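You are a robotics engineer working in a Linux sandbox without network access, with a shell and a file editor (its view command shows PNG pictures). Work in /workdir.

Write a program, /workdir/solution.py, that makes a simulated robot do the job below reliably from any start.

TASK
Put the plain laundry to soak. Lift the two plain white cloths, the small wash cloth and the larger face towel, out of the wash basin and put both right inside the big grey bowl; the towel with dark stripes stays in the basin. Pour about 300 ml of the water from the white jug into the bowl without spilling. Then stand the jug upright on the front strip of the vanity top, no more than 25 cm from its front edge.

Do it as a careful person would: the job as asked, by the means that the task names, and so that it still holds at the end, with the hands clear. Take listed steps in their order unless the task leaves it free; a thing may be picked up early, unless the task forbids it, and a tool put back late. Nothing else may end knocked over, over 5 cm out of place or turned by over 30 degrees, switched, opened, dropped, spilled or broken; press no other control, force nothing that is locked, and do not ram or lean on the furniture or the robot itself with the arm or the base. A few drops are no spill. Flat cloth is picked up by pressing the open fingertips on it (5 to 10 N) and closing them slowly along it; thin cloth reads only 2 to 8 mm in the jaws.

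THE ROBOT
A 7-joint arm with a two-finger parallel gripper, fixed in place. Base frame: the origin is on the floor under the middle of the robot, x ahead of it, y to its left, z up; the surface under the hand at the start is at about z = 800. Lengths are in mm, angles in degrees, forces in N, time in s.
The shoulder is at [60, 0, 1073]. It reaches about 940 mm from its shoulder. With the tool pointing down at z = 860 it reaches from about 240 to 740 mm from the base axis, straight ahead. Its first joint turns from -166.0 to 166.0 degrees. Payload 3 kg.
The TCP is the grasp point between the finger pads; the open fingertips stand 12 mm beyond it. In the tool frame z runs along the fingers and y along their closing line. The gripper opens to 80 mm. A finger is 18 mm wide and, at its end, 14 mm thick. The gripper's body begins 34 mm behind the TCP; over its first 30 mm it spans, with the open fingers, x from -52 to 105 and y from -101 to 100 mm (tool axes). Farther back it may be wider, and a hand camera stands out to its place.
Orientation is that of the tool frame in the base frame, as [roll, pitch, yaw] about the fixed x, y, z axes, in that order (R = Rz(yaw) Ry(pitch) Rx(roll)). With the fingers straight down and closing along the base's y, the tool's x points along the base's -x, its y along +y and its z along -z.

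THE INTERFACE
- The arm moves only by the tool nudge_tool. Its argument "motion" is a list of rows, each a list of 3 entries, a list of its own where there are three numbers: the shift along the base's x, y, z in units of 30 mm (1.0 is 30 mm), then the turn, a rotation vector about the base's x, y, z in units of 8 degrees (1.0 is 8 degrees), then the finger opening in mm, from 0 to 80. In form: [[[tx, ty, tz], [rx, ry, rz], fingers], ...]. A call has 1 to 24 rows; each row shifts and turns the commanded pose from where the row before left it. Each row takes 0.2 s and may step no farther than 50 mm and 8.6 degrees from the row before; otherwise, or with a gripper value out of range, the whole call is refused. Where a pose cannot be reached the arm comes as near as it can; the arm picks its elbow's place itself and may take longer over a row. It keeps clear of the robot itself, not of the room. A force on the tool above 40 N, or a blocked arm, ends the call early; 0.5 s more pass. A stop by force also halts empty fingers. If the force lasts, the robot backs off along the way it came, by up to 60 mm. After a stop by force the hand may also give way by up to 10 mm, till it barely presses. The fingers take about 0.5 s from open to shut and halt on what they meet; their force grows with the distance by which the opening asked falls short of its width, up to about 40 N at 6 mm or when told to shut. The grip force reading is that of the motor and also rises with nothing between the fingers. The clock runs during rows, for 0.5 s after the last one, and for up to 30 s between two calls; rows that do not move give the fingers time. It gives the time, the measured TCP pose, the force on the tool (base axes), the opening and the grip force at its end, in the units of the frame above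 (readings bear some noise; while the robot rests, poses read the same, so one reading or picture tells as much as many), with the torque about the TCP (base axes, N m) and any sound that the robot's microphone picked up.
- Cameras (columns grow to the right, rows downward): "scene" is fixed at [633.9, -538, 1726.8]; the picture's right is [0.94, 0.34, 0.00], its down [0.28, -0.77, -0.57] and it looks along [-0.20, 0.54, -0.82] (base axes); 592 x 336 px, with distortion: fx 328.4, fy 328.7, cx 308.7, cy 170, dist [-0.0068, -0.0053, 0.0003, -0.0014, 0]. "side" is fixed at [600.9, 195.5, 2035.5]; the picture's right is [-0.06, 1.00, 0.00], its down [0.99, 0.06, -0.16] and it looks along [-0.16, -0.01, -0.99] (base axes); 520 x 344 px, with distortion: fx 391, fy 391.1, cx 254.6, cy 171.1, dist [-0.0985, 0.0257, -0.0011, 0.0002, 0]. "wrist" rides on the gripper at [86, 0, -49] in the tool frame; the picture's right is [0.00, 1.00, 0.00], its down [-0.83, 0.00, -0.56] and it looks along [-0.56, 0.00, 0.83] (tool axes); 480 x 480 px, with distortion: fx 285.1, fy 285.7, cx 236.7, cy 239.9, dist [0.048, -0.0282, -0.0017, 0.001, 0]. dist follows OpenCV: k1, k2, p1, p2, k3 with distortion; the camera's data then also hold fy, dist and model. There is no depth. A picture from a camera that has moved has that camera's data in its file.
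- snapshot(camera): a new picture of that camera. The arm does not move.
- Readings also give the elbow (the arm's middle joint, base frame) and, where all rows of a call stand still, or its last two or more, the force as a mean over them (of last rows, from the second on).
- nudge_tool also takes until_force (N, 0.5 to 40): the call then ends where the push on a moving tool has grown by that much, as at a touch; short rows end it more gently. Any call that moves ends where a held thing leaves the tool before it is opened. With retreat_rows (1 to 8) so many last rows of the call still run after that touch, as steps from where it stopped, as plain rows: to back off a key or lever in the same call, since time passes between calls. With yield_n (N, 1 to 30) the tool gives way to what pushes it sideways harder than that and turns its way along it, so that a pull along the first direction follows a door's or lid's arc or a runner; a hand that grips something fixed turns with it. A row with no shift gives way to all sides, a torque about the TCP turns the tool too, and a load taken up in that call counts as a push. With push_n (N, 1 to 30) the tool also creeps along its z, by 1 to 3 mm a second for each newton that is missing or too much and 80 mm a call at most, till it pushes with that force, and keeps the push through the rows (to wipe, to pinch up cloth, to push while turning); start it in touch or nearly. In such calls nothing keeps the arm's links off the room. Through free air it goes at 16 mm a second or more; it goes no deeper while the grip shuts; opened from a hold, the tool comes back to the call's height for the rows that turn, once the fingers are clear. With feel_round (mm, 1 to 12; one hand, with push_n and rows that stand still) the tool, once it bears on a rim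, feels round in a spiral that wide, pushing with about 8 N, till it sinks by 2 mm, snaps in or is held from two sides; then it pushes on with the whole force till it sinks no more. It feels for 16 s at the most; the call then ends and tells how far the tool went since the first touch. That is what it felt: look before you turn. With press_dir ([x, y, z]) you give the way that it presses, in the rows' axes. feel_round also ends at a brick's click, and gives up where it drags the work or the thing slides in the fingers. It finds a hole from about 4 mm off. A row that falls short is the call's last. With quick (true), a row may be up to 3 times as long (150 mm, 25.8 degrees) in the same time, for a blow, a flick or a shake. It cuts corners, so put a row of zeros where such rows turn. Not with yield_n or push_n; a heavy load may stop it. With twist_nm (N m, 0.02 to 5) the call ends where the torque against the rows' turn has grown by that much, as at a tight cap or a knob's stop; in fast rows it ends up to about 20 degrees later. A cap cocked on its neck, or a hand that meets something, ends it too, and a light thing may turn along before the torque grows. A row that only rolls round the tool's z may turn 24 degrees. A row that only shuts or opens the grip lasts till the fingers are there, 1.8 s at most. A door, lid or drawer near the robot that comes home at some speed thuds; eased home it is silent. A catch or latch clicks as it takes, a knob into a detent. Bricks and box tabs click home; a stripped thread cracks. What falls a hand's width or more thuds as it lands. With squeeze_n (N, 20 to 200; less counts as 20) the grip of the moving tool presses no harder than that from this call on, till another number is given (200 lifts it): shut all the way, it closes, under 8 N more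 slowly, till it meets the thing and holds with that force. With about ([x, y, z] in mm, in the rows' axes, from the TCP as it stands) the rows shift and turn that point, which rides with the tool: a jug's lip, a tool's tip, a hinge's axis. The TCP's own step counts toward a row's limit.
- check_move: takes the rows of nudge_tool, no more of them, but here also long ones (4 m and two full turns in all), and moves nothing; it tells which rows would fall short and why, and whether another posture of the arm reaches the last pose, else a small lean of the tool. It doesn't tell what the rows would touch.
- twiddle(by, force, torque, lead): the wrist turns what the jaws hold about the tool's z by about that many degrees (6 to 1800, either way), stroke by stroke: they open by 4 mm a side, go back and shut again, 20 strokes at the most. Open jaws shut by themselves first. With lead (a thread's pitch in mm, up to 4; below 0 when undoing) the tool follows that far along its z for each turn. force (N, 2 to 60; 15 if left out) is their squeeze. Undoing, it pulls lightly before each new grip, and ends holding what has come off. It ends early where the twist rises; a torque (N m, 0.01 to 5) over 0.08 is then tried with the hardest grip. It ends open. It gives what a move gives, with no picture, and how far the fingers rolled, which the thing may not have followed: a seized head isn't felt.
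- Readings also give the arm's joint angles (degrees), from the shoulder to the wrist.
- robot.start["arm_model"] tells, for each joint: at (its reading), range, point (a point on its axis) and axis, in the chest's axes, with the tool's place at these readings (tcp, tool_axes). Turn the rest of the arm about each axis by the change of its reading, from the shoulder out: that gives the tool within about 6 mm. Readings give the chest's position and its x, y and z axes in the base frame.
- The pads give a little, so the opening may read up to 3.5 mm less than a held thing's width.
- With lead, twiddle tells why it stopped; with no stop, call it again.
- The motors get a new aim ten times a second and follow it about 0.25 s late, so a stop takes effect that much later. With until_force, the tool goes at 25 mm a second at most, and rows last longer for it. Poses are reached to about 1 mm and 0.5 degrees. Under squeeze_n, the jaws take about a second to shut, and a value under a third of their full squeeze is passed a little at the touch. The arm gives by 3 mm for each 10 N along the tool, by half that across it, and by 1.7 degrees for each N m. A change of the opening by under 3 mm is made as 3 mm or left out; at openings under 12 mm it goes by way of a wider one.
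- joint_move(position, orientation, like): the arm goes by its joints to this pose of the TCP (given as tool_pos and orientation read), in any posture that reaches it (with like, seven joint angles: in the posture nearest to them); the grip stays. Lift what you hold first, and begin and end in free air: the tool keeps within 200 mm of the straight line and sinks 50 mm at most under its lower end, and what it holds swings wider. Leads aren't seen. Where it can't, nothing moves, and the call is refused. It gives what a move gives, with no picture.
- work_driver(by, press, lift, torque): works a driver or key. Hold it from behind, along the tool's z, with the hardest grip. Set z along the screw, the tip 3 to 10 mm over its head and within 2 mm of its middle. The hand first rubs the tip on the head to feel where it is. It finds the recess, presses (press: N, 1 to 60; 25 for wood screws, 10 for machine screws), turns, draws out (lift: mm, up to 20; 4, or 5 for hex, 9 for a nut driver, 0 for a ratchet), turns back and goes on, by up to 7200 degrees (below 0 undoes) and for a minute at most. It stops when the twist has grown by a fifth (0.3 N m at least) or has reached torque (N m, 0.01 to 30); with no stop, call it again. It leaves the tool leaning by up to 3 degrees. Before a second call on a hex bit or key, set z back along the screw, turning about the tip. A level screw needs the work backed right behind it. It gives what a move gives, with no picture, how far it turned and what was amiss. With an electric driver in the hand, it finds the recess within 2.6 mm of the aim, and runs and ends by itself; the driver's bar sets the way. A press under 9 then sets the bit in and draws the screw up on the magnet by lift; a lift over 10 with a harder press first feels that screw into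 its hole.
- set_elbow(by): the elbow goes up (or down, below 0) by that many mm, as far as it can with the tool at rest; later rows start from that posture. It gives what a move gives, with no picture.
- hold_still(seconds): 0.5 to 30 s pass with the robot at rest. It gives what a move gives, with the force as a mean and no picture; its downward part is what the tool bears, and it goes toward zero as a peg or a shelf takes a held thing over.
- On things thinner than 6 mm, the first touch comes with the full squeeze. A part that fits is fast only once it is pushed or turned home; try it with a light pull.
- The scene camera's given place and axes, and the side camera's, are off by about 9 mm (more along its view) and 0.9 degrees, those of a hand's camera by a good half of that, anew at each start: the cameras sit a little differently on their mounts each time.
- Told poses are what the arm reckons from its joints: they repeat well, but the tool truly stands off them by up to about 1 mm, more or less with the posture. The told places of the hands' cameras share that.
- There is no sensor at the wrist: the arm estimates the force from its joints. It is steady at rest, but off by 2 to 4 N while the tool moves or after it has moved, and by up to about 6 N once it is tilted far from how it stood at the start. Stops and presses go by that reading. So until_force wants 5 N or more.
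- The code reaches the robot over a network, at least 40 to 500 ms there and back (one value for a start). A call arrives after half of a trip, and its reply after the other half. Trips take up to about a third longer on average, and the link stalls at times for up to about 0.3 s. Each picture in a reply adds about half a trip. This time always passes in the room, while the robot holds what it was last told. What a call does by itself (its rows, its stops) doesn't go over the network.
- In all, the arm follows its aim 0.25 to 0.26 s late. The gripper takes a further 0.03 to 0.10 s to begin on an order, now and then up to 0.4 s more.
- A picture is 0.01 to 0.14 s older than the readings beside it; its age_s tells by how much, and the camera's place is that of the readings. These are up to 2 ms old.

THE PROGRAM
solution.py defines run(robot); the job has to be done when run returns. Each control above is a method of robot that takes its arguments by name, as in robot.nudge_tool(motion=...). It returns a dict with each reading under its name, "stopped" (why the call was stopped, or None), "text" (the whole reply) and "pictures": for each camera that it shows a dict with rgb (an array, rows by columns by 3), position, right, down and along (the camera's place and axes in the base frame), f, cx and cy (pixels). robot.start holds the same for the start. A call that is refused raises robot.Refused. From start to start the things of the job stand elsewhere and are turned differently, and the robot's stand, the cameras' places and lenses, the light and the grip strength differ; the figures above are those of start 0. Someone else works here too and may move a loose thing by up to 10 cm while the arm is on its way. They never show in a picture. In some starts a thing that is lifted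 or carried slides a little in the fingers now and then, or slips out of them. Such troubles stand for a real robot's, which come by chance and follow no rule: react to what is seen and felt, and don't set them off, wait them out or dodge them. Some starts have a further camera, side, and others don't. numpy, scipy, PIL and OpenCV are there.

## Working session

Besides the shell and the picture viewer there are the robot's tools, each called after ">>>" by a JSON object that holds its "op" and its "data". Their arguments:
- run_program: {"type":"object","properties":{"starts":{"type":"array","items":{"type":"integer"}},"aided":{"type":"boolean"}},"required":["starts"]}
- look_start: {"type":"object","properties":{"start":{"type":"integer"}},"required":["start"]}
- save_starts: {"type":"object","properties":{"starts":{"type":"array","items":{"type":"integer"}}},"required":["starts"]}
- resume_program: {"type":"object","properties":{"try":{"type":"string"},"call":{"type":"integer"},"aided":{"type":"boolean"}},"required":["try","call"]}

Start 0 reads:
time: 0.0
tool_pos: [407.5, 277.7, 1242.8]
orientation: [180.0, 0.0, 180.0]
wrist_force: [0.0, 0.0, 0.0]
ft_torque: [0.0, 0.0, 0.0]
width: 80.1
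grasp_force: 0.0
joint angles: [35.5, -20.3, 2.5, 114.9, 0.9, 85.5, 37.8]
elbow: [31.2, -16.0, 1397.9]
chest position: [0.0, 0.1, 1073.0]
chest axes: [[1.0, 0.0, 0.0], [0.0, 1.0, 0.0], [0.0, 0.0, 1.0]]
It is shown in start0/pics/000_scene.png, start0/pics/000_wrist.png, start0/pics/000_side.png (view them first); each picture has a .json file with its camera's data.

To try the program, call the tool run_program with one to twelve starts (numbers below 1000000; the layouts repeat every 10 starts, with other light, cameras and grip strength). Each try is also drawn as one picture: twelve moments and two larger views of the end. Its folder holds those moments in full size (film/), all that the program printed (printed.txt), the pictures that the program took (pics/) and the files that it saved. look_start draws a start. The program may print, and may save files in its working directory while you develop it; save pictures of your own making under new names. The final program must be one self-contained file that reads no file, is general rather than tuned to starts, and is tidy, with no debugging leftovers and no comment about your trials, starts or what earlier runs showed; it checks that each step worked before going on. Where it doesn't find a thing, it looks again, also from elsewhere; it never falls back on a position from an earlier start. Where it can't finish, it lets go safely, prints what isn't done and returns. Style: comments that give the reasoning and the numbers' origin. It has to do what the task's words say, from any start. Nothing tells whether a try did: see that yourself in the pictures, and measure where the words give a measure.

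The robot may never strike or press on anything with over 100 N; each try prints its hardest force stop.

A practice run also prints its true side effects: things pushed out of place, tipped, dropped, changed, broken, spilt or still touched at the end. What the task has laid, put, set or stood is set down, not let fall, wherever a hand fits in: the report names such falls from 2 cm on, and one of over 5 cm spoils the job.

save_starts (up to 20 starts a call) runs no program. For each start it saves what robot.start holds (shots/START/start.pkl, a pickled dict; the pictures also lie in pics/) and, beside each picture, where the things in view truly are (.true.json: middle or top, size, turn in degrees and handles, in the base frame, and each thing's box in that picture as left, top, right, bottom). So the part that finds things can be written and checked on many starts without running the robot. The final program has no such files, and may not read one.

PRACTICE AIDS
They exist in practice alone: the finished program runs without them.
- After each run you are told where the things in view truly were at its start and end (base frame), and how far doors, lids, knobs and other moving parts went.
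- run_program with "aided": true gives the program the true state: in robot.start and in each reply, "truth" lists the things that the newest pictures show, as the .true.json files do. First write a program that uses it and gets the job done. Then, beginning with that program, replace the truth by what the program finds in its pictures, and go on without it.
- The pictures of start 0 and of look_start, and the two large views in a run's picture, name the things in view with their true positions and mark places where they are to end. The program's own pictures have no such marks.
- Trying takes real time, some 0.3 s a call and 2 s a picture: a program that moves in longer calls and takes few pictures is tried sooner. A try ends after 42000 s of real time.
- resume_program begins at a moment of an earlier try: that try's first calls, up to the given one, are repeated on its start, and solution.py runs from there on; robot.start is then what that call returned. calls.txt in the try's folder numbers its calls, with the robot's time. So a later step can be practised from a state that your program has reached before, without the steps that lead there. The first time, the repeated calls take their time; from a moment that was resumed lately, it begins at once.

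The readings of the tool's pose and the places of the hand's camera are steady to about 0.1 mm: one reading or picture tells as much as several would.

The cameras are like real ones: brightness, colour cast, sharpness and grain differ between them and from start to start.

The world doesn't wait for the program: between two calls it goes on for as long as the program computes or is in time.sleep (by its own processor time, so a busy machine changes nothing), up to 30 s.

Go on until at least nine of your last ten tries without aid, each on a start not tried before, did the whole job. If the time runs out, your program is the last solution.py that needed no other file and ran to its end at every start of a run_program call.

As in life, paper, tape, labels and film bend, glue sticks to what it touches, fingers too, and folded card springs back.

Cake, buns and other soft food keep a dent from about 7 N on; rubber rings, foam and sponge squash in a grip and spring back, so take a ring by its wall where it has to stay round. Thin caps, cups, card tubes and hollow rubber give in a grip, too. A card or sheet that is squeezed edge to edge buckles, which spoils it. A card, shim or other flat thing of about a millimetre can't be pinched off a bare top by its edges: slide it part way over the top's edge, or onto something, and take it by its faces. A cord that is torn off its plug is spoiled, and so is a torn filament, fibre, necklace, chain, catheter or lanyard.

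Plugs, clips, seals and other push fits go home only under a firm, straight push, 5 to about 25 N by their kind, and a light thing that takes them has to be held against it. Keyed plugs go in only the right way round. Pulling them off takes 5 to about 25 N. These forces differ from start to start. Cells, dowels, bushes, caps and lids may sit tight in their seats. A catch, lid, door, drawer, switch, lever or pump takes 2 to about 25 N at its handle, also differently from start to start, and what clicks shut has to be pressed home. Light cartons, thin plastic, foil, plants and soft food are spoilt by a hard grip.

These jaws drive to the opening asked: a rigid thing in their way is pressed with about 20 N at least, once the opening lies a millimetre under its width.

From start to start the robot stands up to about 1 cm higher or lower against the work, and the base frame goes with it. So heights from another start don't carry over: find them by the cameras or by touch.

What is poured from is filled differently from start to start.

```bash
cd /workdir; ls -laR . | head -50; cat start0/pics/*.json; nproc; free -g
```

```text
.:
total 16
drwxr-xr-x  4 agent agent 4096 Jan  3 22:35 .
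drwxr-xr-x 22 root  root  4096 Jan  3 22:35 ..
drwxr-xr-x  2 agent agent 4096 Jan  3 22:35 pics
drwxr-xr-x  3 agent agent 4096 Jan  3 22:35 start0

./pics:
total 8
drwxr-xr-x 2 agent agent 4096 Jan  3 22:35 .
drwxr-xr-x 4 agent agent 4096 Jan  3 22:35 ..

./start0:
total 12
drwxr-xr-x 3 agent agent 4096 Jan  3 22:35 .
drwxr-xr-x 4 agent agent 4096 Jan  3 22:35 ..
drwxr-xr-x 2 agent agent 4096 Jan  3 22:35 pics

./start0/pics:
total 828
drwxr-xr-x 2 agent agent   4096 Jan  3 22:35 .
drwxr-xr-x 3 agent agent   4096 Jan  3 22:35 ..
-rw-r--r-- 1 agent agent    274 Jan  1  1970 000_scene.json
-rw-r--r-- 1 agent agent 287322 Jan  1  1970 000_scene.png
-rw-r--r-- 1 agent agent    271 Jan  1  1970 000_side.json
-rw-r--r-- 1 agent agent 270768 Jan  1  1970 000_side.png
-rw-r--r-- 1 agent agent    272 Jan  1  1970 000_wrist.json
-rw-r--r-- 1 agent agent 261462 Jan  1  1970 000_wrist.png
{"position": [633.9, -538.0, 1726.8], "right": [0.94, 0.3411, 0.0], "down": [0.2791, -0.7692, -0.5748], "along": [-0.1961, 0.5403, -0.8183], "f": 328.4, "cx": 308.7, "cy": 170.0, "fy": 328.7, "dist": [-0.0068, -0.0053, 0.0003, -0.0014, 0], "model": "radial", "age_s": 0.034}{"position": [600.9, 195.5, 2035.5], "right": [-0.056, 0.9984, 0.0], "down": [0.9854, 0.0553, -0.1608], "along": [-0.1606, -0.009, -0.987], "f": 391.0, "cx": 254.6, "cy": 171.1, "fy": 391.1, "dist": [-0.0985, 0.0257, -0.0011, 0.0002, 0], "model": "radial", "age_s": 0.04}{"position": [321.5, 277.3, 1292.2], "right": [-0.0002, 1.0, -0.0011], "down": [0.8271, 0.0008, 0.5621], "along": [0.5621, -0.0009, -0.8271], "f": 285.1, "cx": 236.7, "cy": 239.9, "fy": 285.7, "dist": [0.048, -0.0282, -0.0017, 0.001, 0], "model": "radial", "age_s": 0.042}2
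               total        used        free      shared  buff/cache   available
Mem:               3           0           3           0           0           3
Swap:              0           0           0
```

View /workdir/start0/pics/000_scene.png

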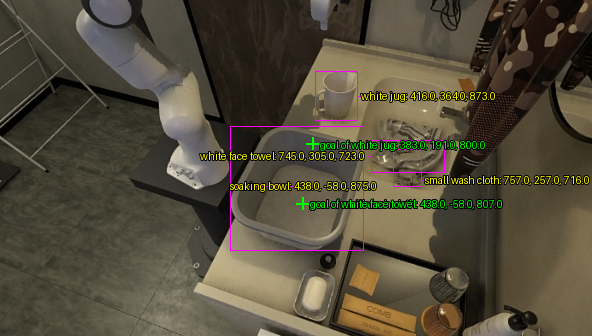

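View /workdir/start0/pics/000_wrist.png

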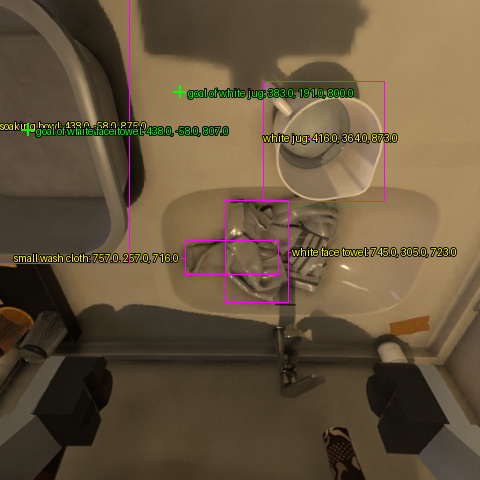

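View /workdir/start0/pics/000_side.png

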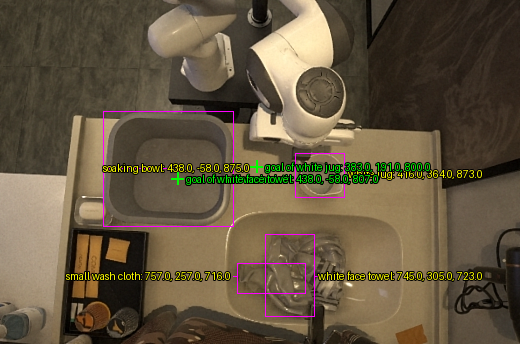

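>>> {"op": "save_starts", "data": {"starts": [0,1,2,3,4,5,6,7,8,9,10,11,12,13,14,15,16,17,18,19]}}

```text
shots/0: start.pkl, pics/000_scene.true.json, pics/000_wrist.true.json, pics/000_side.true.json
shots/1: start.pkl, pics/000_scene.true.json, pics/000_wrist.true.json, pics/000_side.true.json
shots/2: start.pkl, pics/000_scene.true.json, pics/000_wrist.true.json, pics/000_side.true.json
shots/3: start.pkl, pics/000_scene.true.json, pics/000_wrist.true.json, pics/000_side.true.json
shots/4: start.pkl, pics/000_scene.true.json, pics/000_wrist.true.json, pics/000_side.true.json
shots/5: start.pkl, pics/000_scene.true.json, pics/000_wrist.true.json, pics/000_side.true.json
shots/6: start.pkl, pics/000_scene.true.json, pics/000_wrist.true.json, pics/000_side.true.json
shots/7: start.pkl, pics/000_scene.true.json, pics/000_wrist.true.json, pics/000_side.true.json
shots/8: start.pkl, pics/000_scene.true.json, pics/000_wrist.true.json, pics/000_side.true.json
shots/9: start.pkl, pics/000_scene.true.json, pics/000_wrist.true.json, pics/000_side.true.json
shots/10: start.pkl, pics/000_scene.true.json, pics/000_wrist.true.json, pics/000_side.true.json
shots/11: start.pkl, pics/000_scene.true.json, pics/000_wrist.true.json, pics/000_side.true.json
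shots/12: start.pkl, pics/000_scene.true.json, pics/000_wrist.true.json, pics/000_side.true.json
shots/13: start.pkl, pics/000_scene.true.json, pics/000_wrist.true.json, pics/000_side.true.json
shots/14: start.pkl, pics/000_scene.true.json, pics/000_wrist.true.json, pics/000_side.true.json
shots/15: start.pkl, pics/000_scene.true.json, pics/000_wrist.true.json, pics/000_side.true.json
shots/16: start.pkl, pics/000_scene.true.json, pics/000_wrist.true.json, pics/000_side.true.json
shots/17: start.pkl, pics/000_scene.true.json, pics/000_wrist.true.json, pics/000_side.true.json
shots/18: start.pkl, pics/000_scene.true.json, pics/000_wrist.true.json, pics/000_side.true.json
shots/19: start.pkl, pics/000_scene.true.json, pics/000_wrist.true.json, pics/000_side.true.json
```

```bash
cd /workdir; ls shots/0 shots/0/pics; cat shots/0/pics/*.true.json; python3 -c "
import pickle
d=pickle.load(open('shots/0/start.pkl','rb'))
for k,v in d.items():
    if k=='pictures':
        for c,p in v.items(): print(c,{a:(b if a!='rgb' else b.shape) for a,b in p.items()})
    else: print(k,v)
"; python3 -V; python3 -c "import cv2,scipy,numpy;print(cv2.__version__,scipy.__version__,numpy.__version__)"; pip list 2>/dev/null
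```

```text
shots/0:
pics
start.pkl

shots/0/pics:
000_scene.json
000_scene.png
000_scene.true.json
000_side.json
000_side.png
000_side.true.json
000_wrist.json
000_wrist.png
000_wrist.true.json
{"time_s": 0.0, "things": [{"name": "small wash cloth", "centre": [757.0, 257.0, 716.0], "corners": [[803.0, 363.0, 704.0], [743.0, 369.0, 687.0], [706.0, 154.0, 755.0], [754.0, 152.0, 760.0]], "top_z": 782.0, "own_corners": [[728.0, 151.0, 759.0], [799.0, 206.0, 723.0], [744.0, 366.0, 695.0], [779.0, 371.0, 694.0]], "lies_open": 0.26, "box": [393, 149, 421, 186]}, {"name": "soaking bowl", "centre": [438.0, -58.0, 875.0], "size": [360.0, 320.0, 150.0], "yaw": -89.0, "tilt": 0, "foot_top_z": [800.0, 950.0], "box": [230, 126, 363, 250]}, {"name": "white face towel", "centre": [745.0, 305.0, 723.0], "corners": [[835.0, 285.0, 741.0], [832.0, 390.0, 728.0], [623.0, 344.0, 712.0], [607.0, 256.0, 713.0]], "top_z": 775.0, "own_corners": [[851.0, 358.0, 757.0], [753.0, 374.0, 707.0], [608.0, 283.0, 720.0], [623.0, 344.0, 712.0]], "lies_open": 0.21, "box": [371, 140, 444, 172]}, {"name": "white jug", "centre": [416.0, 364.0, 873.0], "size": [161.0, 120.0, 145.0], "yaw": -131.0, "tilt": 0, "foot_top_z": [800.0, 946.0], "box": [315, 71, 357, 120]}, {"name": "front strip of the vanity top", "top": [383.0, 191.0, 800.0], "size": [1110.0, 254.0], "yaw": -89.0}]}{"time_s": 0.0, "things": [{"name": "small wash cloth", "centre": [757.0, 257.0, 716.0], "corners": [[803.0, 363.0, 704.0], [743.0, 369.0, 687.0], [706.0, 154.0, 755.0], [754.0, 152.0, 760.0]], "top_z": 782.0, "own_corners": [[728.0, 151.0, 759.0], [799.0, 206.0, 723.0], [744.0, 366.0, 695.0], [779.0, 371.0, 694.0]], "lies_open": 0.26, "box": [237, 263, 305, 293]}, {"name": "soaking bowl", "centre": [438.0, -58.0, 875.0], "size": [360.0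, 320.0, 150.0], "yaw": -89.0, "tilt": 0, "foot_top_z": [800.0, 950.0], "box": [103, 111, 233, 226]}, {"name": "white face towel", "centre": [745.0, 305.0, 723.0], "corners": [[835.0, 285.0, 741.0], [832.0, 390.0, 728.0], [623.0, 344.0, 712.0], [607.0, 256.0, 713.0]], "top_z": 775.0, "own_corners": [[851.0, 358.0, 757.0], [753.0, 374.0, 707.0], [608.0, 283.0, 720.0], [623.0, 344.0, 712.0]], "lies_open": 0.21, "box": [265, 234, 314, 316]}, {"name": "white jug", "centre": [416.0, 364.0, 873.0], "size": [161.0, 120.0, 145.0], "yaw": -131.0, "tilt": 0, "foot_top_z": [800.0, 946.0], "box": [295, 153, 344, 197]}, {"name": "front strip of the vanity top", "top": [383.0, 191.0, 800.0], "size": [1110.0, 254.0], "yaw": -89.0}]}{"time_s": 0.0, "things": [{"name": "small wash cloth", "centre": [757.0, 257.0, 716.0], "corners": [[803.0, 363.0, 704.0], [743.0, 369.0, 687.0], [706.0, 154.0, 755.0], [754.0, 152.0, 760.0]], "top_z": 782.0, "own_corners": [[728.0, 151.0, 759.0], [799.0, 206.0, 723.0], [744.0, 366.0, 695.0], [779.0, 371.0, 694.0]], "lies_open": 0.26, "box": [185, 240, 278, 274]}, {"name": "soaking bowl", "centre": [438.0, -58.0, 875.0], "size": [360.0, 320.0, 150.0], "yaw": -89.0, "tilt": 0, "foot_top_z": [800.0, 950.0], "box": [-10, -9, 129, 263]}, {"name": "white face towel", "centre": [745.0, 305.0, 723.0], "corners": [[835.0, 285.0, 741.0], [832.0, 390.0, 728.0], [623.0, 344.0, 712.0], [607.0, 256.0, 713.0]], "top_z": 775.0, "own_corners": [[851.0, 358.0, 757.0], [753.0, 374.0, 707.0], [608.0, 283.0, 720.0], [623.0, 344.0, 712.0]], "lies_open": 0.21, "box": [225, 200, 288, 302]}, {"name": "white jug", "centre": [416.0, 364.0, 873.0], "size": [161.0, 120.0, 145.0], "yaw": -131.0, "tilt": 0, "foot_top_z": [800.0, 946.0], "box": [263, 81, 384, 201]}, {"name": "front strip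 of the vanity top", "top": [383.0, 191.0, 800.0], "size": [1110.0, 254.0], "yaw": -89.0}]}stopped None
text time: 0.0
tool_pos: [407.5, 277.7, 1242.8]
orientation: [180.0, 0.0, 180.0]
wrist_force: [0.0, 0.0, 0.0]
ft_torque: [0.0, 0.0, 0.0]
width: 80.1
grasp_force: 0.0
joint angles: [35.5, -20.3, 2.5, 114.9, 0.9, 85.5, 37.8]
elbow: [31.2, -16.0, 1397.9]
chest position: [0.0, 0.1, 1073.0]
chest axes: [[1.0, 0.0, 0.0], [0.0, 1.0, 0.0], [0.0, 0.0, 1.0]]
time 0.0
tool_pos [407.5, 277.7, 1242.8]
orientation [180.0, 0.0, 180.0]
wrist_force [0.0, 0.0, 0.0]
ft_torque [0.0, 0.0, 0.0]
width 80.1
grasp_force 0.0
joint angles [35.5, -20.3, 2.5, 114.9, 0.9, 85.5, 37.8]
elbow [31.2, -16.0, 1397.9]
chest position [0.0, 0.1, 1073.0]
chest axes [[1.0, 0.0, 0.0], [0.0, 1.0, 0.0], [0.0, 0.0, 1.0]]
scene {'position': array([ 633.9, -538. , 1726.8]), 'right': array([0.94  , 0.3411, 0.    ]), 'down': array([ 0.2791, -0.7692, -0.5748]), 'along': array([-0.1961,  0.5403, -0.8183]), 'f': 328.4, 'cx': 308.7, 'cy': 170.0, 'fy': 328.7, 'dist': array([-0.0068, -0.0053,  0.0003, -0.0014,  0.    ]), 'model': 'radial', 'age_s': 0.034, 'rgb': (336, 592, 3)}
wrist {'position': array([ 321.5,  277.3, 1292.2]), 'right': array([-2.0e-04,  1.0e+00, -1.1e-03]), 'down': array([8.271e-01, 8.000e-04, 5.621e-01]), 'along': array([ 0.5621, -0.0009, -0.8271]), 'f': 285.1, 'cx': 236.7, 'cy': 239.9, 'fy': 285.7, 'dist': array([ 0.048 , -0.0282, -0.0017,  0.001 ,  0.    ]), 'model': 'radial', 'age_s': 0.042, 'rgb': (480, 480, 3)}
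side {'position': array([ 600.9,  195.5, 2035.5]), 'right': array([-0.056 ,  0.9984,  0.    ]), 'down': array([ 0.9854,  0.0553, -0.1608]), 'along': array([-0.1606, -0.009 , -0.987 ]), 'f': 391.0, 'cx': 254.6, 'cy': 171.1, 'fy': 391.1, 'dist': array([-0.0985,  0.0257, -0.0011,  0.0002,  0.    ]), 'model': 'radial', 'age_s': 0.04, 'rgb': (344, 520, 3)}
arm_model {'at': [35.51, -20.34, 2.53, 114.86, 0.9, 85.47, 37.82], 'range': [[-164.0, 164.0], [-99.0, 99.0], [-164.0, 164.0], [6.0, 174.0], [-164.0, 164.0], [-33.0, 179.0], [-209.0, 119.0]], 'point': [[60.0, 0.0, 0.0], [60.0, 0.0, 0.0], [-29.4, -63.8, 296.3], [31.4, -15.9, 324.9], [338.2, 223.7, 376.8], [338.2, 223.7, 376.8], [407.7, 277.7, 269.8]], 'axis': [[0.0, 0.0, 1.0], [-0.5809, 0.814, 0.0], [-0.2829, -0.2019, 0.9377], [-0.614, 0.7892, -0.0153], [0.7875, 0.6112, -0.0791], [-0.6131, 0.79, 0.0003], [-0.0003, 0.0002, -1.0]], 'slides': [False, False, False, False, False, False, False], 'tcp': [407.7, 277.7, 169.8], 'tool_axes': [[-1.0, 0.0002, 0.0003], [0.0002, 1.0, 0.0002], [-0.0003, 0.0002, -1.0]]}
Python 3.13.15
4.12.0 1.16.1 2.3.5
```

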